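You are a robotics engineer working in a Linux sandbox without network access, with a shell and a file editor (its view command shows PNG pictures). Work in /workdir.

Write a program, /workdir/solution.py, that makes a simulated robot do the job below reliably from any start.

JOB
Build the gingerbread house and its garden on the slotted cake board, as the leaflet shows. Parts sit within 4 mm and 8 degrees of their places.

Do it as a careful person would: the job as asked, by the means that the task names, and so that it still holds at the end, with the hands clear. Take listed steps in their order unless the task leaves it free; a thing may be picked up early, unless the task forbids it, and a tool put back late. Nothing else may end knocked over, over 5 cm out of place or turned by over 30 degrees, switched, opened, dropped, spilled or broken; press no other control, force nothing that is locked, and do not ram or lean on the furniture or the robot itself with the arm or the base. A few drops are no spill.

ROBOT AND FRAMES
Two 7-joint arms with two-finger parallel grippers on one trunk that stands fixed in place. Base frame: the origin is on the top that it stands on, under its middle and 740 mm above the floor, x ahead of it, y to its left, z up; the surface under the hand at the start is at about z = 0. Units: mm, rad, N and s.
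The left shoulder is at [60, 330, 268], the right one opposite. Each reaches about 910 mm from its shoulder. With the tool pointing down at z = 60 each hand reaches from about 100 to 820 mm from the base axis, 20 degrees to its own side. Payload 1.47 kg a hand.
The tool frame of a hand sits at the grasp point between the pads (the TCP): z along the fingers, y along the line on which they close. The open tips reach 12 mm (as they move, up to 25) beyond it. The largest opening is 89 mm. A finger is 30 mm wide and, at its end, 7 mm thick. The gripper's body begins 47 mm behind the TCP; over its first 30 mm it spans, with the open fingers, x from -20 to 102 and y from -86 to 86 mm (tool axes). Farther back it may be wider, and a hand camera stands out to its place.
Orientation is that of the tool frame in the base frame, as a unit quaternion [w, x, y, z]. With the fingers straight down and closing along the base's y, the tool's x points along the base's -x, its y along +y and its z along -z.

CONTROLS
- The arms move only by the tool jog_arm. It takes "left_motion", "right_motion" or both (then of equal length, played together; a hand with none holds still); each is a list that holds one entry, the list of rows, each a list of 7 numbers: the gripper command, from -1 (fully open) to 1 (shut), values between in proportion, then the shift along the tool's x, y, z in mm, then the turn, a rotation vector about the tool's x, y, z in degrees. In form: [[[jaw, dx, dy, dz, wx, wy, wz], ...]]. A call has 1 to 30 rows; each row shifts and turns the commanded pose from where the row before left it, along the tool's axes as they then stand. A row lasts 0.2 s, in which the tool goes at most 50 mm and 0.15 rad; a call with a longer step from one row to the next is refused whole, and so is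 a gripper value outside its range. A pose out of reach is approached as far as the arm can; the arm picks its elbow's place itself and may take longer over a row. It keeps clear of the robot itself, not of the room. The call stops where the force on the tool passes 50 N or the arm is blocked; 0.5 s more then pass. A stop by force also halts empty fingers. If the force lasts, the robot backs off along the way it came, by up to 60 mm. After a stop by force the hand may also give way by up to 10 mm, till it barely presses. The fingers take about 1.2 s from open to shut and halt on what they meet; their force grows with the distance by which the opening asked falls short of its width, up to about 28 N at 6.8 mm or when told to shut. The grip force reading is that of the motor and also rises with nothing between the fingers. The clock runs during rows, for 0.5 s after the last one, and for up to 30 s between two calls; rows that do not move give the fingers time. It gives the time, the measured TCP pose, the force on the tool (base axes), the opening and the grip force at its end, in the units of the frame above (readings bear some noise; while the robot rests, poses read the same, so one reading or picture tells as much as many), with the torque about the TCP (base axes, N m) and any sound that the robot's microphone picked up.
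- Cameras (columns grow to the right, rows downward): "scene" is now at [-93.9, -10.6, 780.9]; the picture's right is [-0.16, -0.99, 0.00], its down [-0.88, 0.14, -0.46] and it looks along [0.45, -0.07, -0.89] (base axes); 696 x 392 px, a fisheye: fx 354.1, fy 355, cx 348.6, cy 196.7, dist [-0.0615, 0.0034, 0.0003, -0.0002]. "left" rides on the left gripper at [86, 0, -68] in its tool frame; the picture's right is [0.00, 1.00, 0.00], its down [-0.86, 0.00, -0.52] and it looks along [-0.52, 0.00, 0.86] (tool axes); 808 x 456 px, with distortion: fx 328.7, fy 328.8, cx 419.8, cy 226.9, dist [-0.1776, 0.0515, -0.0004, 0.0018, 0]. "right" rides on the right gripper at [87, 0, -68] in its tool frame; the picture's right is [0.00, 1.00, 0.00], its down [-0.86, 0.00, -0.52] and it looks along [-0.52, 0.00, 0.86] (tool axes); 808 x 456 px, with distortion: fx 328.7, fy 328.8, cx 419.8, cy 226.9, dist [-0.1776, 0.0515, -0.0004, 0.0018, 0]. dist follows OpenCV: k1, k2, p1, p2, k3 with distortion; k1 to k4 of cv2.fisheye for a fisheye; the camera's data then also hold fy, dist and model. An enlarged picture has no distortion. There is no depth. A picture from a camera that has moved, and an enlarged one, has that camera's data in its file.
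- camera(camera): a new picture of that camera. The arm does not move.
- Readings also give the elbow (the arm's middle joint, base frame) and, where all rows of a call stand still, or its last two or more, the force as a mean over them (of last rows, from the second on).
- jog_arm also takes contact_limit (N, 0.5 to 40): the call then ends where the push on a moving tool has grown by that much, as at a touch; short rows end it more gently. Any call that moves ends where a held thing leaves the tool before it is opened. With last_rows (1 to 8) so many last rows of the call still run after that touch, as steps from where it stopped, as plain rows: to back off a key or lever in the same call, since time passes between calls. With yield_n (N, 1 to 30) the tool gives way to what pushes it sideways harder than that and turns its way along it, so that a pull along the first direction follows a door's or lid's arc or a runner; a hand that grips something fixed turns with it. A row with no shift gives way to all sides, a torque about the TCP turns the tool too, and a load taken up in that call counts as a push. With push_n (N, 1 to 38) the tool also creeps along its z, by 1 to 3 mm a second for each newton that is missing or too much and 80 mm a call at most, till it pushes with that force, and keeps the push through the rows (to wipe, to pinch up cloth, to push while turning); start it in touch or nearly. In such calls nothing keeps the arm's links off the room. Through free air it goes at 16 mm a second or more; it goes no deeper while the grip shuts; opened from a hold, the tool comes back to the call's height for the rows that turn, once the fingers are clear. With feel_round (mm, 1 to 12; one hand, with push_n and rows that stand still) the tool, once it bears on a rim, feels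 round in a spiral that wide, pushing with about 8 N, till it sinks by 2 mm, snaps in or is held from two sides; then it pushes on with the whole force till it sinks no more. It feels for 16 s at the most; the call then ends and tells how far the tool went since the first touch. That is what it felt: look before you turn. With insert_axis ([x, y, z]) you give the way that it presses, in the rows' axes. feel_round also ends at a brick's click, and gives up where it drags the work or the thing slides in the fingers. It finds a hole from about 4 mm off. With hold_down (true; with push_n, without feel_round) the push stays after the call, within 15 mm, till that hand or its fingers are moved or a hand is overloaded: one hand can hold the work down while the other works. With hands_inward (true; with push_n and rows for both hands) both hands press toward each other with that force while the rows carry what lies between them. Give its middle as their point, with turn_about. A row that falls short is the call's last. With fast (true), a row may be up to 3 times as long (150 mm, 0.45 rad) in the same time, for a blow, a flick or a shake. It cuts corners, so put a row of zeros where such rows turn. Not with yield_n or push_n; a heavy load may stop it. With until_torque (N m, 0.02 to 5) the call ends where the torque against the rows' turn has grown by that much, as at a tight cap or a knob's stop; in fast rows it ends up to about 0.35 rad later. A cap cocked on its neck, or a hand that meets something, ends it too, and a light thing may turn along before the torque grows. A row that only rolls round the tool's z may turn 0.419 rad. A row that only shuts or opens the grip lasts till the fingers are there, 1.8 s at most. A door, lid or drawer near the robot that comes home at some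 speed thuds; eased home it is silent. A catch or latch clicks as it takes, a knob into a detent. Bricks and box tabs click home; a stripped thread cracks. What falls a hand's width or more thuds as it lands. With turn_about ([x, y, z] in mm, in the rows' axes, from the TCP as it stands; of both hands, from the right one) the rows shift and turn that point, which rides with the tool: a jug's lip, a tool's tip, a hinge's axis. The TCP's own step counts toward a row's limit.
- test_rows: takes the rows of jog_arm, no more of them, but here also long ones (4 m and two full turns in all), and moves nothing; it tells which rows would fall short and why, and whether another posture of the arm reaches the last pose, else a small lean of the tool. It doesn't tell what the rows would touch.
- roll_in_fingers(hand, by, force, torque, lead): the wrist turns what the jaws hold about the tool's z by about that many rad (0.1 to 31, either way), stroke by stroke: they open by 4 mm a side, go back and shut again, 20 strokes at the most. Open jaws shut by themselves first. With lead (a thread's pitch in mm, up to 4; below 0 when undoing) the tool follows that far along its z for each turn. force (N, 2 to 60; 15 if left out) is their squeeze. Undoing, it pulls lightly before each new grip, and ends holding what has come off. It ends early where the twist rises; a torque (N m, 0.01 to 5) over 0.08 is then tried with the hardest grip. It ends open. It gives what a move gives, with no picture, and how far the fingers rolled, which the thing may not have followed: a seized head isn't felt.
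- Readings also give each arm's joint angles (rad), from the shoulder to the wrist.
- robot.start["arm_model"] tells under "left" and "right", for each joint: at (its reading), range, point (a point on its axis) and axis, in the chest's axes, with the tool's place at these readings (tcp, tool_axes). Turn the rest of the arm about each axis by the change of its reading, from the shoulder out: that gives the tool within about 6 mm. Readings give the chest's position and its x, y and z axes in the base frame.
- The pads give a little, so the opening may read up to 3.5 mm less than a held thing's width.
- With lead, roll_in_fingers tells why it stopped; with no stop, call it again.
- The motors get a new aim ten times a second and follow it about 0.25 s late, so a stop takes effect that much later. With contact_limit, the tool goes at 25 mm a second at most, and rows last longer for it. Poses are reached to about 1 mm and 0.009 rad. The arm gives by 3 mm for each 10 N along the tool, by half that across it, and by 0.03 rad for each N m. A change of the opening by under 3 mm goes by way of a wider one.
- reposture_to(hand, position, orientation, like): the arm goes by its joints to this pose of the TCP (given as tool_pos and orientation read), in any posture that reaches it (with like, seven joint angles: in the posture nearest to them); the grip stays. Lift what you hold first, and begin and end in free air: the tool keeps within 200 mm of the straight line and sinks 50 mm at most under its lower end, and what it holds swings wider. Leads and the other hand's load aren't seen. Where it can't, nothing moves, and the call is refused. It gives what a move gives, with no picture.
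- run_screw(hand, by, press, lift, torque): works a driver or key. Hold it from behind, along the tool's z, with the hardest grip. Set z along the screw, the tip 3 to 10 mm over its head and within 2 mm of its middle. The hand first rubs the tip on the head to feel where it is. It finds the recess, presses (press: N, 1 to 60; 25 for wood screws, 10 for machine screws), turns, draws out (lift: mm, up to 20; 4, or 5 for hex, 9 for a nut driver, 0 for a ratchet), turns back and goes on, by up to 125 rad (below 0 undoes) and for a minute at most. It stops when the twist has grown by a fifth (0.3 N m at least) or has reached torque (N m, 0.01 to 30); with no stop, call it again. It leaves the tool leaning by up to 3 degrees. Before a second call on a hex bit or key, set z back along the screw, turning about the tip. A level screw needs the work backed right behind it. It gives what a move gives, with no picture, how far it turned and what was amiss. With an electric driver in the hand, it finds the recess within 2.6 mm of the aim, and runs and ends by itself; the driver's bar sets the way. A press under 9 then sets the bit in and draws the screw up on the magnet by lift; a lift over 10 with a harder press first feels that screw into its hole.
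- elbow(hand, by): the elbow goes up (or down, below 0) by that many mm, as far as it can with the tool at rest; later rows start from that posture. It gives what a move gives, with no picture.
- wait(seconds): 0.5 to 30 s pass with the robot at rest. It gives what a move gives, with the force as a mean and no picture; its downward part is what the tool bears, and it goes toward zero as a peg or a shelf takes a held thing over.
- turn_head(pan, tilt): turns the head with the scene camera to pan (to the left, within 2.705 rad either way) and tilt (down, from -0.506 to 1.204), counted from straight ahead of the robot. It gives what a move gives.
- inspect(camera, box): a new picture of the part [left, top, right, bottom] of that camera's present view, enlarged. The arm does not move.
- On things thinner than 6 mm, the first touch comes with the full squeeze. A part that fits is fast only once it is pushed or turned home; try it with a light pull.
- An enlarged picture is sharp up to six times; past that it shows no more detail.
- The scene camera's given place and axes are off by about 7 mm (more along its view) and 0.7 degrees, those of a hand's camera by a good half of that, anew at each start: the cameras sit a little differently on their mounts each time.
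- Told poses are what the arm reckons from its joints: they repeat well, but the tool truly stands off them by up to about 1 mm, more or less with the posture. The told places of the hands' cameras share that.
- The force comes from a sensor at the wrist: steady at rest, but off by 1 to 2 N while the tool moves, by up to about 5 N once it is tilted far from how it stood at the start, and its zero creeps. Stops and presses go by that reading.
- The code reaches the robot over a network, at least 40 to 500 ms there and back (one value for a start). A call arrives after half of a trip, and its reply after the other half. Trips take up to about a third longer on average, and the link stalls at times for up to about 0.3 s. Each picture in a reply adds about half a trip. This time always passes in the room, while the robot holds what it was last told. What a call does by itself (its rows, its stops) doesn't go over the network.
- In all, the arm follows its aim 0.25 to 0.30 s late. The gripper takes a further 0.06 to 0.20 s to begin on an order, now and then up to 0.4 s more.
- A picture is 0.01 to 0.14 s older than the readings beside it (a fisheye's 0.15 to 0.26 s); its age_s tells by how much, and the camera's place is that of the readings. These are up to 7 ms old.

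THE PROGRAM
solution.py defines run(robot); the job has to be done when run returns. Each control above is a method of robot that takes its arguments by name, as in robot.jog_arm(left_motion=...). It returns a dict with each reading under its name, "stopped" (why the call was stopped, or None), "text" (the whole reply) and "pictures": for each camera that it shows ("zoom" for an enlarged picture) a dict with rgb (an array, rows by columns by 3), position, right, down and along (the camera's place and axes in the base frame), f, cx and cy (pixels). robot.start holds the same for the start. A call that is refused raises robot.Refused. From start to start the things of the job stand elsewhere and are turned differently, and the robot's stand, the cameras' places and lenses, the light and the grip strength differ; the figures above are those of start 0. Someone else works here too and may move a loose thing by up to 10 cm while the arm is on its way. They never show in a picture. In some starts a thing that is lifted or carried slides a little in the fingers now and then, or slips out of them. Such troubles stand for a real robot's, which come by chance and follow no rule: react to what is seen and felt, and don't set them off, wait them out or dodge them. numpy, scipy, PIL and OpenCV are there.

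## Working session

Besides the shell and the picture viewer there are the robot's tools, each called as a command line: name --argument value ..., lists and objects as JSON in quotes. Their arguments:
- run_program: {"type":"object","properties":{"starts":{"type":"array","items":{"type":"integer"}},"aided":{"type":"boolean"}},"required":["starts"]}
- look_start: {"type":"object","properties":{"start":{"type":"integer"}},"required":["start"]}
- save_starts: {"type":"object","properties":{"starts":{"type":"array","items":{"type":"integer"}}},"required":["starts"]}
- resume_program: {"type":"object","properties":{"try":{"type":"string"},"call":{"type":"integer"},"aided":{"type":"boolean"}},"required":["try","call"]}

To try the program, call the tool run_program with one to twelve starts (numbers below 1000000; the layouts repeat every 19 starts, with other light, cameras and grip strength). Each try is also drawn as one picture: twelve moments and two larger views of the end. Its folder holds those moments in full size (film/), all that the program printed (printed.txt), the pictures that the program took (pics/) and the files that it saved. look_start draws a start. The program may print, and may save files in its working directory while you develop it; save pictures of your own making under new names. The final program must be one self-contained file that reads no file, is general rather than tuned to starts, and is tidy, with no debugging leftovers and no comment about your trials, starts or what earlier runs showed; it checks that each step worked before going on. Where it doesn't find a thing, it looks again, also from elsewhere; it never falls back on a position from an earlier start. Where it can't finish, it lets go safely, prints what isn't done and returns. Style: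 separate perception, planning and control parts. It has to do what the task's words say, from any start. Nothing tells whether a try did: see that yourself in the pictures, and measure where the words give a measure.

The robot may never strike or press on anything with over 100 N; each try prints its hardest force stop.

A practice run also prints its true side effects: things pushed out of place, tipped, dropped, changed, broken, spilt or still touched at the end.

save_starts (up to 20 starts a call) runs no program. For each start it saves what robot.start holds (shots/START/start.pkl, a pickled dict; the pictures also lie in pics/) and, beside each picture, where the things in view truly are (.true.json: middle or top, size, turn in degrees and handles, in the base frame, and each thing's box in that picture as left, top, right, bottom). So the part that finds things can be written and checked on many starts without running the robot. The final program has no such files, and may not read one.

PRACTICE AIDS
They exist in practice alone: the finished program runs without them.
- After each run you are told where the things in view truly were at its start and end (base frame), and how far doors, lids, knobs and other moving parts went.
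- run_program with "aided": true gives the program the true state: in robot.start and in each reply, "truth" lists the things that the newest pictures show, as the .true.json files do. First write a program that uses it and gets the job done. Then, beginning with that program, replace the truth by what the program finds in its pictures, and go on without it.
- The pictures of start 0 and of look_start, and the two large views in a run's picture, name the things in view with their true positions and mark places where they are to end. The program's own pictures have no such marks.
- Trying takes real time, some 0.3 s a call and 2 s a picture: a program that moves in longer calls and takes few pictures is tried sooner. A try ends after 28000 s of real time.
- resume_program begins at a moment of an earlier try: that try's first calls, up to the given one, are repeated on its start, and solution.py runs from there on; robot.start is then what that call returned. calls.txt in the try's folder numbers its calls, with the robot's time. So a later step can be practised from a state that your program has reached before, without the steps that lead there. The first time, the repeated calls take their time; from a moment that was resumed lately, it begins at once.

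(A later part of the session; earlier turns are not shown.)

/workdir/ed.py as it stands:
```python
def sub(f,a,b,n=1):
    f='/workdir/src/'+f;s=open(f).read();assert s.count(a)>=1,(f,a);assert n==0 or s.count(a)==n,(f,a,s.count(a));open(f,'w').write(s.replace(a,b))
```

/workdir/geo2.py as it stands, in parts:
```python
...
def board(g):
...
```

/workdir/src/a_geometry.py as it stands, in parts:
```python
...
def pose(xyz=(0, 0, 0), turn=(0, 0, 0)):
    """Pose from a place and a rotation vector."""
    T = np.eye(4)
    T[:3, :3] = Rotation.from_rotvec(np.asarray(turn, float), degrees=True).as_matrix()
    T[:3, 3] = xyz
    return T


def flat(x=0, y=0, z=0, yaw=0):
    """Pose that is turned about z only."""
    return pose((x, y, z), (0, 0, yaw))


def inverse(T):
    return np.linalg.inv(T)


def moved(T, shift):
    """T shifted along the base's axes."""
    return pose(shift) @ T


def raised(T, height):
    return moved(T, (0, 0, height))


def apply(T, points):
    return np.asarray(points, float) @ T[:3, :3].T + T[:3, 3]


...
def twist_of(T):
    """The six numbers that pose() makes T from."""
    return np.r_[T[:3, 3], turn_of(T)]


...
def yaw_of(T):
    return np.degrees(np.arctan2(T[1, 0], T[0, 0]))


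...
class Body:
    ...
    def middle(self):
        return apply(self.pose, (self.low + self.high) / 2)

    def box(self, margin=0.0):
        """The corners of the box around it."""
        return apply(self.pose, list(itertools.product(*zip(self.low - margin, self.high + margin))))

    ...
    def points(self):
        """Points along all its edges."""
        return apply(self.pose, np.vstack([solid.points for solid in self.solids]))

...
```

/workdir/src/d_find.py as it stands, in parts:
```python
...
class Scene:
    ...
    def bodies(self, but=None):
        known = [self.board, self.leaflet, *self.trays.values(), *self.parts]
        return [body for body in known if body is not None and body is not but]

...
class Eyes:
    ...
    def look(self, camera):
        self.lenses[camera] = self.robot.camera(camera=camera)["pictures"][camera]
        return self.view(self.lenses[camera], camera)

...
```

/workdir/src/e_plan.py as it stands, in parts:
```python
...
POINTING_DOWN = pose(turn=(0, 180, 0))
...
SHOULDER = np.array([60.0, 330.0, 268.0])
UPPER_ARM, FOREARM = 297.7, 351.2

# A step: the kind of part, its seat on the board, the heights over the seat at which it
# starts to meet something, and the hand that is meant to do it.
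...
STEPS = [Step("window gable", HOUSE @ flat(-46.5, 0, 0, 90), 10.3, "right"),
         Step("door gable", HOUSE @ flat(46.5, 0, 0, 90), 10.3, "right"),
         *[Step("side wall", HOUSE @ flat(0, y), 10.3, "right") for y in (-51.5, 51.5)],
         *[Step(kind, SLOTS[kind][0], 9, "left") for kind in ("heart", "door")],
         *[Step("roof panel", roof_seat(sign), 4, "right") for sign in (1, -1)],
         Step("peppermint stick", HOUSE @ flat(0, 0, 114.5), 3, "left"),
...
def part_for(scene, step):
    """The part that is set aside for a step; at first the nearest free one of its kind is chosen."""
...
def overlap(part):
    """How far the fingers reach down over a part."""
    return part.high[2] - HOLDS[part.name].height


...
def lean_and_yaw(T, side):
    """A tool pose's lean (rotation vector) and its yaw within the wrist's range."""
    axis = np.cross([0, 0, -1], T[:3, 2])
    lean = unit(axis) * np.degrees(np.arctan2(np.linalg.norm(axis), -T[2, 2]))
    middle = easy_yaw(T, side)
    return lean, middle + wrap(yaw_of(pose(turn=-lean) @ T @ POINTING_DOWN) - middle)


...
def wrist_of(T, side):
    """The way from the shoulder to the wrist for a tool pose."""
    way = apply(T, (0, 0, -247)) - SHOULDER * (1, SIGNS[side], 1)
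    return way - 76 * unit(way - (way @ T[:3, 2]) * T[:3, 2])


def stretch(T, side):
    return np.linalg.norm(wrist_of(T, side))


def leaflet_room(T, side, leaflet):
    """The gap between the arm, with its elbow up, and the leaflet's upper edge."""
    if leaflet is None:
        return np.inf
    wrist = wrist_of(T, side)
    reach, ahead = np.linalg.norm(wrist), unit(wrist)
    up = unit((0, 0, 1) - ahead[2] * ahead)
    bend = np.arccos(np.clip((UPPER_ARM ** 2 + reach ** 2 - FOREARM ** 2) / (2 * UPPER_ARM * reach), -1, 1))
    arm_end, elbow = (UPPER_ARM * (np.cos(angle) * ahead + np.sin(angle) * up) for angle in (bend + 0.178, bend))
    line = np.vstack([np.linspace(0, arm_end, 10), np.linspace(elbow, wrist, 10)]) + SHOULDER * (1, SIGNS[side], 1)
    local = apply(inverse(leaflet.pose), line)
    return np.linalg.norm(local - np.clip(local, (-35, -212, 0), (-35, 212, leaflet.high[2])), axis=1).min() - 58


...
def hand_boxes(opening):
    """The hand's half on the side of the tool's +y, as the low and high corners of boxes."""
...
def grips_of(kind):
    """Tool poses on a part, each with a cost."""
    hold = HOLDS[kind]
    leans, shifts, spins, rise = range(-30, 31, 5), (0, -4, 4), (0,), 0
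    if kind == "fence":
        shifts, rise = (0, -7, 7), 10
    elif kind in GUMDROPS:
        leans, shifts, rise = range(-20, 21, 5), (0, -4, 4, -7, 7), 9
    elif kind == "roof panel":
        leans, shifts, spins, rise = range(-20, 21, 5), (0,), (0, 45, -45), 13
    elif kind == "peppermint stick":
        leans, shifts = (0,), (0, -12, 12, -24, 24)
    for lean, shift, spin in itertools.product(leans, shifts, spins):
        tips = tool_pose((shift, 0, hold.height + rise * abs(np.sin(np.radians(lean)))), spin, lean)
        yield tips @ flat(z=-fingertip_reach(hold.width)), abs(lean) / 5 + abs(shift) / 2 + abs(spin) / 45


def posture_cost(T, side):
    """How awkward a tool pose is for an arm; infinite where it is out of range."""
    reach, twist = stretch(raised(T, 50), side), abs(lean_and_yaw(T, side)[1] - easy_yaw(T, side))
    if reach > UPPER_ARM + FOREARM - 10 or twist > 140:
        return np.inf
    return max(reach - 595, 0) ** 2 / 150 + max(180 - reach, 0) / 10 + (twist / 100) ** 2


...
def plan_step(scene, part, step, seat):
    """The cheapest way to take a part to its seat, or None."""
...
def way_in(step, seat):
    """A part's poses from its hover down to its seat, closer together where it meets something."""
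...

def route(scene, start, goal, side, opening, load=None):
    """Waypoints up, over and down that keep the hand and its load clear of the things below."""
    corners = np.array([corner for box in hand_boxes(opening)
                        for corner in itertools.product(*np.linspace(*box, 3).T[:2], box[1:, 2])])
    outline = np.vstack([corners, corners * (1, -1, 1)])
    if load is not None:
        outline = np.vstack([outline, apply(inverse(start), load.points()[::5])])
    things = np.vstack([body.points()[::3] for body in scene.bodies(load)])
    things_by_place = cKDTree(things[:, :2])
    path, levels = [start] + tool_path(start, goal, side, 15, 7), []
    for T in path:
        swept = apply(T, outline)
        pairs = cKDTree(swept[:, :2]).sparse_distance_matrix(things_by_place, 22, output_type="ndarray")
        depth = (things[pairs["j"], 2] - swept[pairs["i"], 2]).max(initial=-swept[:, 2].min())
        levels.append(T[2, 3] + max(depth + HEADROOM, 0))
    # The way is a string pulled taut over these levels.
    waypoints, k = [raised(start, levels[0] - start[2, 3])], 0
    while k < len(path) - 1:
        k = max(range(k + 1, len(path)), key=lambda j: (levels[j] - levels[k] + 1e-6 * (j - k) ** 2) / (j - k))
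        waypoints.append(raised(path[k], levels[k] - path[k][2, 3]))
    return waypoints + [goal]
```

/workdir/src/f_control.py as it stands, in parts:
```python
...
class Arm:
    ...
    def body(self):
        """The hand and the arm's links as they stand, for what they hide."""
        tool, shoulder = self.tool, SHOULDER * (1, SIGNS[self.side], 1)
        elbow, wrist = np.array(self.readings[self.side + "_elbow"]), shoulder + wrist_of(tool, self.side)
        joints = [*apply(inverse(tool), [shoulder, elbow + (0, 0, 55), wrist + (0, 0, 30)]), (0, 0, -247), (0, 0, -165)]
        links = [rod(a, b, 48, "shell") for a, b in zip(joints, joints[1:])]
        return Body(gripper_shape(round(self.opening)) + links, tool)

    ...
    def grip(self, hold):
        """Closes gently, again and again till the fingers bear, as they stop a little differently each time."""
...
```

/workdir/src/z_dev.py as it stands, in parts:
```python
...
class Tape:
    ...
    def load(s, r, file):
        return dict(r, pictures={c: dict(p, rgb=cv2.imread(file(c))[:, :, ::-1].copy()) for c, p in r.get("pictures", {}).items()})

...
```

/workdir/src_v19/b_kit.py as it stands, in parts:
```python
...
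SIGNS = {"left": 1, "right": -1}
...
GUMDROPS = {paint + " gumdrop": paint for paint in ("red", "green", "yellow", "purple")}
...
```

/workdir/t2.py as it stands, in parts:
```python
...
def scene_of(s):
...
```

```bash
cd /workdir && cat t6.py st3.py t2.py dev.py
```

```text
import pickle,sys,numpy as np
d=pickle.load(open('runs/'+sys.argv[1]+'/tape.pkl','rb'))
a,b=int(sys.argv[2]),int(sys.argv[3])
for i,(n,kw,r) in list(enumerate(d['tape']))[a:b]:
    s='left' if 'left_motion' in kw else 'right' if 'right_motion' in kw else None
    if s: last=s
    print(i,n,s or kw, r.get('time'), *( [len(kw[s+'_motion'][0]),r[s+'_tool_pos'],r[s+'_contact_force'],r[s+'_width'],r[s+'_grip_force']] if s else []),r.get('stopped') or '')
import glob,sys,re,numpy as np
for run in sorted(glob.glob('runs/'+sys.argv[1]+'*')):
    kind=None;ev=[];grips=[];n=0;lows=0
    for l in open(run+'/log.txt'):
        if l.startswith('====='): kind=l[6:].rsplit(' ',1)[0];n+=1
        if l.startswith('grip'):
            a=[float(x) for x in l.split()[1:4]];grips.append(a[2])
            if a[2]>12: ev.append(f'LATCH {kind} {a[2]}')
        if l.startswith('lower'): lows+=1
        m=re.match(r'(held|placed|pre|stock)#(\d+) \[([^\]]*)\]',l)
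        if m:
            t=np.array(m[3].split(),float)
            if np.linalg.norm(t[:3])>{'held':3,'placed':2.3,'pre':3.5,'stock':0}[m[1]] or np.linalg.norm(t[3:])>3.5: ev.append(f'{m[1]}#{m[2]} {kind} {t.round(1)}'.replace('  ',' '))
        if l.startswith(('RETRY','HEARD','BOARD','Trace')) or l.startswith('down STOP'): ev.append(f'{kind}: {l.strip()[:80]}')
    print(run[5:],'steps',n,'closes',len(grips),'lowerings',lows,*['\n     '+e for e in ev])
from dev import *
import time
def scene_of(s):
    d=pickle.load(open(f'shots/{s}/start.pkl','rb'))
    T={t['name']:t for c in ['scene','left','right'] for t in json.load(open(f'shots/{s}/pics/000_{c}.true.json'))['things']}
    sc=Scene();b=T['slotted cake board'];sc.board.pose=flat(*b['centre'][:2],0,b['yaw']-90)
    v=View(d['pictures']['scene'],'scene');L=find_leaflet(v,sc.board.pose[:3,3]-(270,0,0))
    sc.leaflet=Body(leaflet_shape(),L if L is not None else moved(sc.board.pose,(-290,30,0)))
    for side,n,(x,y) in(('left','door',(15,-50)),('right','door gable',(-75,0))):
        t=T['gingerbread '+n];P=flat(*t['centre'][:2],0,wrap(t['yaw']-90,180))@flat(-x,-y);sc.trays[side]=Body(tray_shape(side),P)
        sc.parts+=[Part(k,P@place_on_tray(k,x,y)) for k,x,y,_ in TRAY_CONTENTS[side]]
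    for k in GUMDROPS: sc.locate_gumdrop(k,[v])
    return sc
if __name__=='__main__':
  import sys
  for s in range(int(sys.argv[1]),19,2):
    sc=scene_of(s);o=f'{s} ';t0=time.time()
    for st in STEPS:
        seat=sc.board.pose@st.seat;w=[p for p in sc.parts if p.name==st.kind and p.step is None]
        if not w: o+=' -';continue
        p=min(w,key=lambda p:apart(p.pose,seat)[0]);pl=plan_step(sc,p,st,seat)
        if pl is None: o+=f' {st.kind}:NONE';continue
        A=p.pose@pl.pick_turn@pl.grip;B=(seat@pl.seat_turn)@pl.grip;y0=lean_and_yaw(A,pl.side)[1];y1=lean_and_yaw(B,pl.side)[1]
        lean=np.degrees(np.arccos(-pl.grip[2,2].round(6)))
        tall=np.vstack([b.points() for b in sc.parts if b is not p]);rs=min(clearance(raised(B,z),HOLDS[st.kind].width+RELEASE_GAP,tall) for z in range(0,40,3));rp=min(clearance(raised(A,z),pl.opening,tall) for z in range(0,40,3))
        p.pose=raised(p.pose@pl.pick_turn,12);W=route(sc,raised(A,12),way_in(st,(seat@pl.seat_turn))[0]@pl.grip,pl.side,20,p)
        P=[T for a,b in zip(W,W[1:]) for T in tool_path(a,b,pl.side)]+[A,B]
        r=max(stretch(T,pl.side) for T in P);lr=min(leaflet_room(T,pl.side,sc.leaflet) for T in P)
        if pl.cost>30 or pl.side!=st.side or r>632 or lr<15 or min(rs,rp)<4.5: o+=f' |{st.kind[:6]} {pl.side[0]} l{lean:.0f} c{pl.cost:.0f} r{r:.0f} L{lr:.0f} s{rs:.1f} p{rp:.1f}'
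        p.pose=(seat@pl.seat_turn);p.step=st
    print(o,f'{time.time()-t0:.0f}s')
import glob
for f in sorted(glob.glob('/workdir/src/*.py')): exec(compile(open(f).read(),f,'exec'))
import pickle,tools,json,time
np.set_printoptions(precision=2,suppress=True,linewidth=200)
def overlay(view,bodies,name=None,paints=('white','blue','brown','red','sugar','tray','wood'),s=1,crop=None):
    dr=Drawing(view,bodies);im=cv2.resize(view.raw,None,fx=s,fy=s,interpolation=cv2.INTER_CUBIC)
    for b in bodies:
        for so,P,px,n in dr.outline(b):
            for p in px: cv2.circle(im,tuple(np.rint(((p+.5)*s-.5)*16).astype(int)),12,(255,0,255) if so.paint!='brown' else (0,255,255),-1,cv2.LINE_AA,4)
    if crop is not None: im=im[int(crop[1]*s):int(crop[3]*s),int(crop[0]*s):int(crop[2]*s)]
    if name: tools.save(name,im)
    return im
def sheet(ims,name,W=1600):
    rows=[];cur=[]
    for im in ims:
        if cur and sum(i.shape[1] for i in cur)+im.shape[1]>W: rows.append(cur);cur=[]
        cur.append(im)
    rows.append(cur);out=[]
    for r in rows:
        h=max(i.shape[0] for i in r);out.append(np.hstack([np.pad(i,((0,h-i.shape[0]),(0,0),(0,0))) for i in r]))
    W=max(o.shape[1] for o in out)
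    tools.save(name,np.vstack([np.pad(o,((0,0),(0,W-o.shape[1]),(0,0))) for o in out]))
def load_snap(run,k):
    run='runs/'+run if not run.startswith('runs/') else run
    d=pickle.load(open(run+'/tape.pkl','rb'));s=d['snaps'][k]
    files=[f for f in sorted(glob.glob(run+"/pics/*.png"),key=lambda f:int(os.path.basename(f).split("_")[0])) if "/000_" not in f]
    pics=[p for n,kw,r in d['tape'][1:] for p in r['pictures'].values()]
    sc=Scene();sc.board.pose=s['board'];sc.leaflet=Body(leaflet_shape(),s['leaflet']);sc.trays={k:Body(tray_shape(k),T) for k,T in s['trays'].items()}
    sc.parts=[Part(n,T) for n,T in s['parts']];vs=[]
    for w in s['views']:
        v=View(dict(pics[w['number']-1],rgb=cv2.imread(files[w['number']-1])[:,:,::-1]),w['camera']);v.pose=w['pose'];v.balance(s['casts'][v.camera])
        n=[i for i,(_,_,r) in enumerate(d['tape']) if i for p in r['pictures']][w['number']-1]
        rd={}
        for _,_,r in d['tape'][:n+1]: rd.update({k:x for k,x in r.items() if x is not None})
        v.arms=[b.at(inverse(v.pose)@b.pose) for b in (Arm(None,side,rd).body() for side in SIGNS)];vs.append(v)
    return sc,vs,s['tag']
def show(items,name='s',size=400,span=150):
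    ims=[]
    for run,k,*rest in items:
        sc,vs,tag=load_snap(run,k);kind=tag.split(' ',1)[-1];c=[p for p in sc.parts if p.name==kind]
        for v in vs:
            if c:
                tools_=[v.pose@h.pose for h in v.arms];p=min(c,key=lambda p:min(np.linalg.norm(p.middle-T[:3,3]) for T in tools_))
                u=v.project(p.middle);r=min(span/2*v.scale(p.middle),230);s=size/2/r
                im=overlay(v,sc.bodies(),s=s);im=np.pad(im,((size,size),(size,size),(0,0)));x,y=np.clip((u*s).astype(int)+size//2,0,np.array(im.shape[1::-1])-size);im=im[y:y+size,x:x+size].copy()
            else: im=overlay(v,sc.bodies(),s=800/v.size[0])
            cv2.putText(im,f'{run[4:]} {k} {v.camera}',(4,16),0,.5,(255,255,0),1);ims.append(im)
    sheet(ims,name,1610 if not c else 3*size+5)
```

```bash
cd /workdir && cat > t14.py <<'EOF'
import pickle, numpy as np, sys, glob
import matplotlib
EOF
python3 t14.py 2>&1 | tail -1; grep -h "^elbow" runs/026_start205/log.txt | cut -c1-230; echo; grep -h "^elbow" runs/026_start204/log.txt | cut -c1-230
```

```text
ModuleNotFoundError: No module named 'matplotlib'
elbow ([0.773, 0.232, -0.845, 2.218, 0.244, 0.787, 1.346], [160.0, 287.1, 545.0]) [0.773, 0.232, -0.845, 2.217, 0.244, 0.789, 1.346] [160.0, 287.1, 545.0] (np.float64(0.10000000000012021), np.float64(3.2036264290507016e-18)) None
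elbow ([1.323, -0.297, -1.124, 2.499, -0.368, 0.805, -1.089], [89.9, 403.9, 555.1]) [1.189, -0.236, -0.993, 2.505, -0.278, 0.784, -1.168] [85.9, 383.9, 560.0] (np.float64(0.29999999999999877), np.float64(0.499565077700603)) None
elbow ([1.859, 0.649, -1.74, 2.512, 0.401, 0.824, 1.361], [60.9, 152.0, 507.0]) [2.4, 0.176, -2.286, 2.519, -0.304, 0.798, 1.897] [74.1, 289.0, 563.2] (np.float64(1.0723805294763515), np.float64(0.19795274474741906)) None
elbow ([2.445, 0.511, -2.232, 2.613, 0.504, 0.92, -1.745], [-2.0, 224.0, 539.0]) [2.756, 0.387, -2.532, 2.628, 0.288, 0.852, -1.574] [6.0, 276.1, 555.9] (np.float64(0.22360679774997816), np.float64(0.11460836948632137)) None
elbow ([1.95, 0.719, -2.059, 2.608, 0.731, 1.056, 0.918], [39.1, 151.2, 505.1]) [2.855, 0.354, -2.927, 2.656, 0.098, 0.833, 1.421] [12.1, 303.9, 560.8] (np.float64(0.6000000000000003), np.float64(0.22921754147130058)) None
elbow ([1.854, -0.412, -1.696, 2.372, -0.478, 0.757, -1.07], [144.1, 433.9, 534.0]) [1.932, -0.25, -1.782, 2.384, -0.244, 0.705, -1.239] [137.1, 389.0, 549.1] (np.float64(0.4898979485566534), np.float64(0.16203969410141816)) None
elbow ([1.976, -1.491, -1.408, 2.105, -1.272, 1.676, -0.611], [223.0, 577.0, 300.1]) [1.948, -0.873, -1.667, 2.157, -0.845, 1.178, -0.84] [192.1, 522.0, 453.0] (np.float64(0.2449489742783725), np.float64(0.2559402426367448)) None
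elbow ([1.127, 0.344, -0.979, 2.173, 0.307, 0.953, 1.51], [154.1, 234.0, 534.1]) [0.97, 0.279, -0.808, 2.178, 0.209, 0.932, 1.581] [156.8, 256.0, 539.9] (np.float64(0.4582575694955229), np.float64(0.19834453513335826)) None
elbow ([0.962, 0.284, -0.81, 2.175, 0.215, 0.942, 1.574], [158.2, 255.9, 539.0]) [0.597, 0.218, -0.429, 2.176, 0.075, 0.929, 1.681] [162.9, 286.0, 543.9] (np.float64(0.17320508075684307), np.float64(1.657222183724627e-16)) None

elbow ([0.579, 0.56, -0.929, 2.011, 0.593, 0.867, -0.421], [236.2, 264.9, 500.1]) [0.007, 0.367, -0.295, 2.042, 0.152, 0.754, -0.119] [212.0, 344.0, 524.1] (np.float64(0.5477225575051619), np.float64(0.2561107757219067)) None
```

```bash
cd /workdir && cat > t14.py <<'EOF'
import pickle, numpy as np, sys, glob
np.set_printoptions(precision=2, suppress=True, linewidth=200)
for run in sorted(glob.glob('runs/02[36]*')):
    t = pickle.load(open(run+'/tape.pkl','rb'))['tape']
    o=run[5:]
    for side in ('left','right'):
        J=np.array([r[side+'_joint angles'] for n,k,r in t if r.get(side+'_joint angles') is not None])
        E=np.array([r[side+'_elbow'] for n,k,r in t if r.get(side+'_elbow') is not None])
        o+=f' | {side[0]} j1 {J[:,0].min():.1f}..{J[:,0].max():.1f} j2 {J[:,1].min():.1f}..{J[:,1].max():.1f} j3 {J[:,2].min():.1f}..{J[:,2].max():.1f} ex {E[:,0].min():.0f} ez {E[:,2].min():.0f} ey {np.abs(E[:,1]).min():.0f}..{np.abs(E[:,1]).max():.0f}'
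    print(o)
EOF
python3 t14.py
```

```text
023_start100 | l j1 -0.0..1.2 j2 -0.3..1.0 j3 -0.9..0.2 ex 23 ez 384 ey 110..386 | r j1 0.2..1.4 j2 -0.5..0.9 j3 -1.0..-0.2 ex 33 ez 413 ey 97..449
023_start106 | l j1 -0.1..2.1 j2 -0.9..0.9 j3 -2.2..0.4 ex 24 ez 398 ey 159..518 | r j1 0.3..1.4 j2 -0.4..0.9 j3 -0.9..-0.1 ex 40 ez 417 ey 83..419
023_start107 | l j1 -0.0..1.2 j2 -0.8..0.9 j3 -0.8..0.2 ex 1 ez 401 ey 183..518 | r j1 0.1..1.1 j2 -0.2..0.9 j3 -0.4..0.2 ex 65 ez 398 ey 99..338
023_start108 | l j1 0.2..1.1 j2 -0.5..0.9 j3 -1.1..0.2 ex -38 ez 409 ey 144..426 | r j1 -0.1..1.0 j2 -0.5..0.8 j3 -0.4..0.3 ex -28 ez 439 ey 124..422
023_start109 | l j1 0.1..1.2 j2 -0.3..1.1 j3 -0.9..0.1 ex 55 ez 356 ey 107..386 | r j1 0.1..1.3 j2 -0.7..0.9 j3 -1.0..-0.2 ex 31 ez 424 ey 103..497
023_start110 | l j1 -0.2..0.7 j2 -0.4..0.9 j3 -0.6..0.5 ex -14 ez 415 ey 182..377 | r j1 0.3..1.4 j2 -0.5..0.8 j3 -0.9..-0.1 ex -5 ez 429 ey 96..425
023_start112 | l j1 0.3..1.7 j2 -0.6..0.9 j3 -1.1..0.3 ex -42 ez 412 ey 96..476 | r j1 -0.4..1.0 j2 -0.7..0.5 j3 -0.4..0.4 ex -71 ez 500 ey 197..471
023_start113 | l j1 0.1..1.3 j2 -0.5..1.1 j3 -1.0..0.2 ex 7 ez 359 ey 110..448 | r j1 0.1..1.3 j2 -0.8..0.8 j3 -0.7..-0.0 ex -17 ez 443 ey 123..513
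026_start108 | l j1 0.2..1.1 j2 -0.6..0.9 j3 -0.8..0.2 ex -45 ez 399 ey 158..426 | r j1 -0.1..1.0 j2 -0.5..0.8 j3 -0.4..0.3 ex -5 ez 437 ey 120..422
026_start112 | l j1 0.3..1.7 j2 -0.6..0.9 j3 -1.1..0.3 ex -40 ez 407 ey 95..473 | r j1 -0.3..1.0 j2 -0.7..0.5 j3 -0.4..0.3 ex -71 ez 501 ey 193..471
026_start201 | l j1 0.0..0.9 j2 -0.3..1.0 j3 -0.9..0.3 ex 10 ez 397 ey 142..381 | r j1 -0.2..1.0 j2 -0.3..0.8 j3 -0.2..0.4 ex 28 ez 444 ey 130..373
026_start202 | l j1 0.1..1.4 j2 -0.7..1.0 j3 -1.0..0.0 ex 30 ez 394 ey 187..492 | r j1 -0.2..0.9 j2 -0.2..0.9 j3 -0.0..0.6 ex 59 ez 397 ey 109..337
026_start203 | l j1 -0.1..0.7 j2 -0.5..0.7 j3 -0.3..0.5 ex -32 ez 454 ey 233..385 | r j1 0.5..2.6 j2 -0.8..0.5 j3 -2.3..-0.1 ex 7 ez 504 ey 181..507
026_start204 | l j1 -0.0..1.2 j2 -0.3..1.2 j3 -0.9..0.2 ex 41 ez 342 ey 113..379 | r j1 0.1..1.1 j2 -0.5..0.8 j3 -0.6..0.1 ex 16 ez 436 ey 119..422
026_start205 | l j1 0.3..3.1 j2 -1.6..0.8 j3 -2.9..-0.1 ex -2 ez 275 ey 94..597 | r j1 0.1..1.2 j2 -0.5..0.8 j3 -0.7..0.1 ex -13 ez 439 ey 120..384
026_start206 | l j1 -0.0..1.3 j2 -1.0..0.9 j3 -1.4..0.2 ex -163 ez 412 ey 149..427 | r j1 0.2..1.5 j2 -0.4..0.9 j3 -0.9..-0.0 ex -0 ez 421 ey 91..407
026_start207 | l j1 0.2..3.0 j2 -1.0..0.9 j3 -2.4..0.2 ex -33 ez 405 ey 113..526 | r j1 -0.1..1.3 j2 -0.8..0.5 j3 -0.7..0.1 ex -73 ez 499 ey 171..505
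026_start208 | l j1 0.2..1.4 j2 -0.5..1.0 j3 -1.2..0.0 ex 9 ez 387 ey 102..435 | r j1 0.1..1.4 j2 -0.6..0.9 j3 -0.8..0.0 ex -17 ez 415 ey 109..470
```

```bash
cd /workdir && cat > t15.py <<'EOF'
from t2 import *
for s in range(19):
    sc=scene_of(s)
    L=sc.leaflet.pose
    print(s,'board',sc.board.pose[:2,3].round(),'leaf',L[:2,3].round(),round(yaw_of(L)),[ (p.name[0],*p.middle[:2].round().astype(int).tolist()) for p in sc.parts if p.name in GUMDROPS])
EOF
python3 t15.py 2>&1 | cut -c1-200
```

```text
0 board [496.  48.] leaf [214. 111.] -2 [('r', 685, 508), ('g', 555, 260), ('y', 561, 501), ('p', 700, 349)]
1 board [535. -40.] leaf [241.   5.] -7 [('r', 680, 415), ('p', 719, -139)]
2 board [519.   1.] leaf [229.  31.] -4 [('g', 668, -30), ('y', 606, 527), ('p', 482, 499)]
3 board [549.  -7.] leaf [231.  47.] -2 [('r', 726, 541), ('g', 728, 103), ('y', 584, 318), ('p', 387, 207)]
4 board [493.  -4.] leaf [217.  62.] 0 [('g', 503, 439), ('y', 480, 480), ('p', 693, 138)]
5 board [539. -49.] leaf [275. -10.] -2 [('r', 527, 456), ('g', 611, 157), ('y', 375, 279)]
6 board [499.  12.] leaf [209.  42.] -4 [('r', 400, 197), ('g', 316, 480), ('y', 510, 305), ('p', 378, 471)]
7 board [560. -36.] leaf [254. -12.] 0 [('r', 536, 451), ('g', 575, 423)]
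8 board [535. -90.] leaf [253. -66.] 2 [('r', 307, 196), ('g', 718, 78), ('y', 363, 341), ('p', 519, 391)]
9 board [497. -34.] leaf [203.  17.] 2 [('r', 651, 439), ('g', 374, 416), ('y', 533, 239), ('p', 478, 377)]
10 board [580. -25.] leaf [247. -31.] 0 [('r', 381, 327), ('g', 278, 222), ('y', 632, 411), ('p', 522, 434)]
11 board [538.   1.] leaf [235.  28.] -2 [('r', 622, 494), ('g', 381, 459), ('y', 747, -319), ('p', 725, 149)]
12 board [551.  72.] leaf [239.  84.] 6 [('r', 574, 505), ('g', 730, 119), ('y', 667, 321), ('p', 699, 470)]
13 board [493.  10.] leaf [205.  25.] 2 [('r', 566, 190), ('g', 296, 371), ('y', 639, 412), ('p', 338, 341)]
14 board [568. -52.] leaf [244.   8.] 0 [('r', 655, 166), ('g', 555, 464), ('y', 532, 452), ('p', 659, 416)]
15 board [508.  12.] leaf [190.  42.] 7 [('r', 361, 449), ('g', 471, 535), ('y', 698, 216), ('p', 505, 492)]
16 board [514.  17.] leaf [199.  50.] -3 [('r', 213, 308), ('g', 687, 109), ('y', 702, 198), ('p', 524, 210)]
17 board [455. -77.] leaf [194. -50.] 2 [('r', 592, 153), ('g', 642, 58), ('y', 373, 407), ('p', 660, 245)]
18 board [532. -32.] leaf [205. -23.] -4 [('r', 695, -111), ('g', 455, 456), ('y', 572, 522), ('p', 347, 318)]
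```

View /workdir/runs/026_start206/film.png

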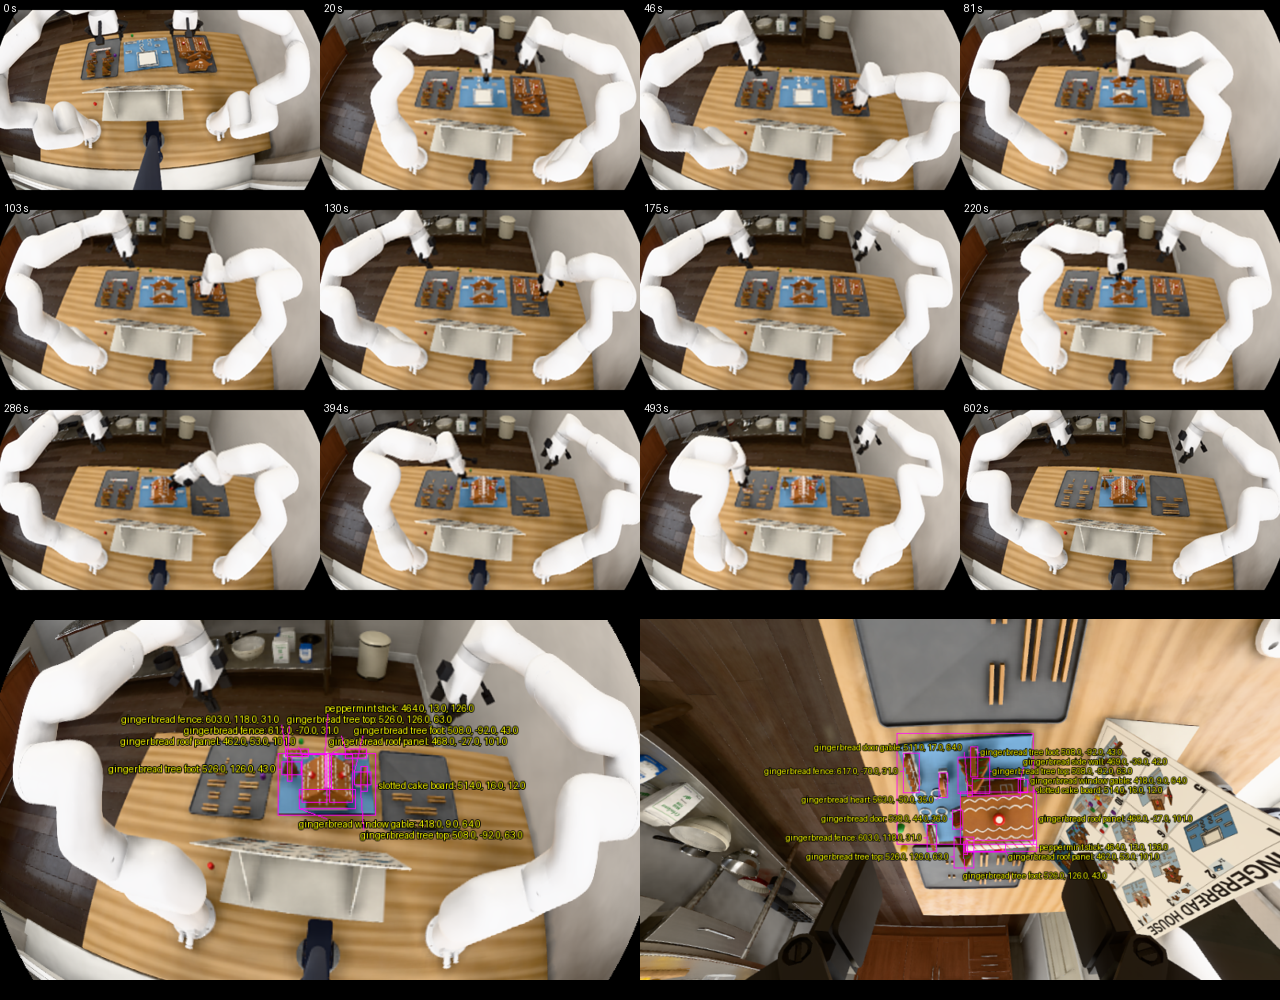

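```bash
cd /workdir && cp -r src src_v26 && cat > e1.py <<'EOF'
from ed import sub
sub('e_plan.py','''def leaflet_room(T, side, leaflet):
    """The gap between the arm, with its elbow up, and the leaflet's upper edge."""
    if leaflet is None:
        return np.inf
    wrist = wrist_of(T, side)
''','''def arm_line(T, side):
    """Points along the upper arm and the forearm for a tool pose, with the elbow up."""
    wrist = wrist_of(T, side)
''')
sub('e_plan.py','''    line = np.vstack([np.linspace(0, arm_end, 10), np.linspace(elbow, wrist, 10)]) + SHOULDER * (1, SIGNS[side], 1)
    local = apply(inverse(leaflet.pose), line)
''','''    return np.vstack([np.linspace(0, arm_end, 10), np.linspace(elbow, wrist, 10)]) + SHOULDER * (1, SIGNS[side], 1)


def overhang(T, side):
    """How far the elbow swings out behind the robot, where the cameras do not look."""
    return max(REAR - arm_line(T, side)[:, 0].min(), 0)


def leaflet_room(T, side, leaflet):
    """The gap between the arm and the leaflet's upper edge."""
    if leaflet is None:
        return np.inf
    local = apply(inverse(leaflet.pose), arm_line(T, side))
''')
sub('e_plan.py','UPPER_ARM, FOREARM = 297.7, 351.2\n','UPPER_ARM, FOREARM = 297.7, 351.2\nREAR = -120.0\n')
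sub('e_plan.py','''    return max(reach - 595, 0) ** 2 / 150 + max(180 - reach, 0) / 10 + (twist / 100) ** 2
''','''    return max(reach - 595, 0) ** 2 / 150 + max(220 - reach, 0) / 4 + (twist / 100) ** 2
''')
sub('e_plan.py','leans, shifts, rise = range(-20, 21, 5), (0, -4, 4, -7, 7), 9','shifts, rise = (0, -4, 4, -7, 7), 9')
sub('e_plan.py','''def route(scene, start, goal, side, opening, load=None):
    """Waypoints up, over and down that keep the hand and its load clear of the things below."""
    corners = np.array([corner for box in hand_boxes(opening)
                        for corner in itertools.product(*np.linspace(*box, 3).T[:2], box[1:, 2])])
    outline = np.vstack([corners, corners * (1, -1, 1)])
    if load is not None:
        outline = np.vstack([outline, apply(inverse(start), load.points()[::5])])
    things = np.vstack([body.points()[::3] for body in scene.bodies(load)])
    things_by_place''','''def hop(start, goal, side, outline, things):
    """Waypoints up, over and down that keep some points of the tool clear of the things below."""
    things_by_place''')
s=open('src/e_plan.py').read()
s+='''

def route(scene, start, goal, side, opening, load=None):
    """Waypoints for the hand and its load. Close to the arm's foot they lead outward before they rise."""
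    corners = np.array([corner for box in hand_boxes(opening)
                        for corner in itertools.product(*np.linspace(*box, 3).T[:2], box[1:, 2])])
    outline = np.vstack([corners, corners * (1, -1, 1)])
    if load is not None:
        outline = np.vstack([outline, apply(inverse(start), load.points()[::5])])
    things = np.vstack([body.points()[::3] for body in scene.bodies(load)])
    near = min(start, goal, key=lambda T: stretch(T, side))
    options = []
    for detour in [[]] + [[moved(near, apply(flat(yaw=SIGNS[side] * yaw), (160, 0, 0)))] for yaw in (0, 25, 50, 75)]:
        stops = [start, *detour, goal]
        waypoints = [T for a, b in zip(stops, stops[1:]) for T in hop(a, b, side, outline, things)]
        options.append((max(overhang(T, side) for T in waypoints), waypoints))
        if options[-1][0] == 0:
            break
    return min(options, key=lambda option: option[0])[1]
'''
open('src/e_plan.py','w').write(s)
EOF
python3 e1.py && cat > t16.py <<'EOF'
from t2 import *
import sys
for s,kind,xy in ((16,'red',(205,306)),(13,'green',None),(13,'purple',None),(10,'green',None),(8,'red',None),(6,'green',None),(18,'purple',None),(16,'red',(200,380)),(16,'red',(150,480)),(16,'red',(250,290)),(16,'red',(230,-260))):
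    sc=scene_of(s)
    for st in STEPS[:15]:
        p=part_for(sc,st);p.pose=sc.board.pose@st.seat
    st=[x for x in STEPS if x.kind==kind+' gumdrop'][0];p=part_for(sc,st)
    if xy: p.pose=flat(*xy)
    seat=sc.board.pose@st.seat;t0=time.time();pl=plan_step(sc,p,st,seat);t1=time.time()-t0
    p.pose=p.pose@pl.pick_turn;A=p.pose@pl.grip;sd=pl.side
    print(s,kind,p.middle[:2],sd,'grip',twist_of(pl.grip@POINTING_DOWN),'cost %.1f'%pl.cost,'yaw',lean_and_yaw(A,sd),'stretch %.0f'%stretch(A,sd),'t %.1f'%t1)
    W=route(sc,raised(seat@pl.seat_turn@pl.grip,80),p.pose@flat(z=overlap(p)+35)@pl.grip,sd,35)
    print('   in',[(*T[:3,3].round().astype(int).tolist(),round(arm_line(T,sd)[9,0])) for T in W])
    p.pose=raised(p.pose,12);W=route(sc,raised(A,12),way_in(st,seat@pl.seat_turn)[0]@pl.grip,sd,20,p)
    print('   out',[(*T[:3,3].round().astype(int).tolist(),round(arm_line(T,sd)[9,0])) for T in W])
EOF
python3 t16.py
```

```text
16 red [205. 306.] left grip [-10.39   0.    31.09   0.   -25.     0.  ] cost 23.0 yaw (array([-17.68,  17.68,   0.  ]), np.float64(225.0)) stretch 163 t 1.0
   in [(588, 3, 123, 261), (576, 12, 178, 241), (212, 313, 263, -140), (212, 313, 81, -97)]
   out [(212, 313, 139, -132), (372, 313, 75, 66), (372, 313, 43, 92), (372, 313, 75, 66), (488, 146, 160, 134), (554, 50, 185, 208), (563, 38, 182, 220), (571, 26, 178, 231), (588, 3, 110, 263), (588, 3, 61, 274)]
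13 green [296.41 371.  ] left grip [ -4.27   0.    30.77   0.   -10.     0.  ] cost 5.8 yaw (array([-2.59,  9.66,  0.  ]), np.float64(195.00001215290217)) stretch 213 t 0.2
   in [(561, 31, 123, 210), (552, 43, 169, 190), (543, 55, 169, 179), (489, 125, 158, 118), (301, 372, 81, -48), (301, 372, 81, -48)]
   out [(301, 372, 71, -39), (310, 360, 77, -38), (489, 125, 159, 118), (498, 114, 163, 127), (507, 102, 163, 138), (516, 90, 163, 149), (543, 55, 162, 181), (561, 31, 120, 210), (561, 31, 61, 226)]
13 purple [338.28 341.42] left grip [-2.14  0.   30.28  0.   -5.    0.  ] cost 5.0 yaw (array([0., 5., 0.]), np.float64(180.00005980932661)) stretch 227 t 0.2
   in [(594, 29, 122, 216), (537, 99, 155, 147), (528, 110, 156, 136), (519, 122, 157, 125), (500, 145, 157, 104), (340, 341, 80, -30), (340, 341, 80, -30)]
   out [(340, 341, 71, -22), (500, 145, 158, 104), (509, 133, 162, 113), (519, 122, 162, 123), (528, 110, 162, 134), (537, 99, 162, 144), (547, 87, 155, 157), (594, 29, 102, 220), (594, 29, 61, 232)]
10 green [278.32 221.97] left grip [-17.39   0.    31.09   0.   -25.     0.  ] cost 20.5 yaw (array([-17.68,  17.68,   0.  ]), np.float64(224.99995845969715)) stretch 232 t 0.7
   in [(651, 17, 123, 276), (639, 25, 152, 259), (601, 47, 156, 224), (303, 227, 162, -59), (291, 234, 162, -72), (291, 234, 81, -15)]
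   out [(291, 234, 61, 5), (303, 227, 162, -59), (315, 219, 178, -53), (614, 40, 171, 232), (626, 32, 167, 245), (639, 25, 148, 260), (651, 17, 121, 276), (651, 17, 61, 289)]
8 red [307.45 195.81] left grip [-4.    0.   29.59  0.   -0.    0.  ] cost 17.5 yaw (array([ 0., -0.,  0.]), np.float64(209.99999221829214)) stretch 208 t 0.5
   in [(602, -115, 122, 253), (582, -93, 186, 224), (562, -72, 187, 199), (542, -50, 187, 177), (532, -39, 186, 166), (321, 187, 141, -61), (311, 198, 136, -73), (311, 198, 80, -33)]
   out [(311, 198, 136, -73), (552, -61, 192, 187), (562, -72, 192, 199), (572, -83, 192, 211), (582, -93, 187, 224), (602, -115, 112, 253), (602, -115, 60, 259)]
6 green [315.88 479.71] left grip [-2.14  0.   30.28  0.   -5.    0.  ] cost 5.0 yaw (array([-2.5 ,  4.33,  0.  ]), np.float64(209.99994729117162)) stretch 245 t 0.1
   in [(566, 33, 122, 196), (552, 58, 167, 167), (502, 148, 157, 105), (318, 481, 80, -2), (318, 481, 80, -2)]
   out [(318, 481, 60, 15), (509, 135, 162, 112), (516, 122, 162, 122), (523, 110, 162, 131), (530, 97, 162, 140), (552, 58, 160, 169), (566, 33, 120, 197), (566, 33, 61, 215)]
18 purple [347.11 317.51] left grip [ 4.    0.   29.59  0.   -0.    0.  ] cost 8.3 yaw (array([ 0., -0.,  0.]), np.float64(180.00006013145847)) stretch 208 t 0.4
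   in [(629, -2, 122, 237), (580, 53, 156, 177), (540, 97, 156, 135), (343, 318, 80, -45), (343, 318, 80, -45)]
   out [(343, 318, 72, -37), (530, 108, 160, 123), (540, 97, 161, 133), (570, 64, 161, 165), (580, 53, 156, 177), (619, 9, 115, 228), (629, -2, 103, 240), (629, -2, 60, 250)]
16 red [200. 380.] left grip [-10.39   0.    31.09   0.   -25.     0.  ] cost 14.8 yaw (array([-6.47, 24.15,  0.  ]), np.float64(195.0)) stretch 195 t 0.8
   in [(588, 3, 123, 261), (577, 13, 178, 242), (535, 55, 184, 195), (525, 66, 184, 184), (283, 309, 133, -43), (210, 383, 81, -65), (210, 383, 81, -65)]
   out [(210, 383, 61, -45), (294, 298, 133, -33), (535, 55, 192, 194), (546, 45, 194, 205), (556, 34, 194, 217), (577, 13, 169, 243), (588, 3, 110, 263), (588, 3, 61, 274)]
16 red [150. 480.] left grip [-10.39   0.    31.09   0.   -25.     0.  ] cost 11.4 yaw (array([-21.65,  12.5 ,   0.  ]), np.float64(240.0)) stretch 222 t 0.6
   in [(588, 3, 123, 261), (578, 14, 178, 241), (568, 25, 178, 228), (548, 47, 178, 204), (538, 58, 178, 192), (529, 69, 178, 180), (155, 489, 81, 9), (155, 489, 81, 9)]
   out [(155, 489, 61, 19), (548, 47, 194, 201), (558, 36, 194, 213), (578, 14, 169, 242), (588, 3, 110, 263), (588, 3, 61, 274)]
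16 red [250. 290.] left grip [-10.39   0.    31.09   0.   -25.     0.  ] cost 14.0 yaw (array([-17.68,  17.68,   0.  ]), np.float64(225.0)) stretch 203 t 0.8
   in [(588, 3, 123, 261), (577, 12, 178, 241), (555, 32, 181, 214), (533, 52, 184, 189), (290, 268, 187, -82), (279, 278, 187, -93), (257, 297, 187, -111), (257, 297, 81, -51)]
   out [(257, 297, 195, -112), (268, 288, 202, -106), (555, 32, 194, 212), (566, 22, 183, 227), (577, 12, 169, 242), (588, 3, 110, 263), (588, 3, 61, 274)]
16 red [ 230. -260.] left grip [ -4.27   0.    30.77   0.   -10.     0.  ] cost 6.8 yaw (array([5.  , 8.66, 0.  ]), np.float64(150.0)) stretch 574 t 0.3
   in [(583, -1, 123, 221), (571, -10, 179, 205), (559, -18, 181, 199), (548, -27, 182, 193), (478, -79, 164, 168), (234, -262, 81, 127), (234, -262, 81, 127)]
   out [(234, -262, 61, 129), (478, -79, 158, 169), (490, -71, 163, 173), (536, -36, 172, 189), (559, -18, 171, 201), (571, -10, 167, 207), (583, -1, 112, 224), (583, -1, 61, 237)]
```

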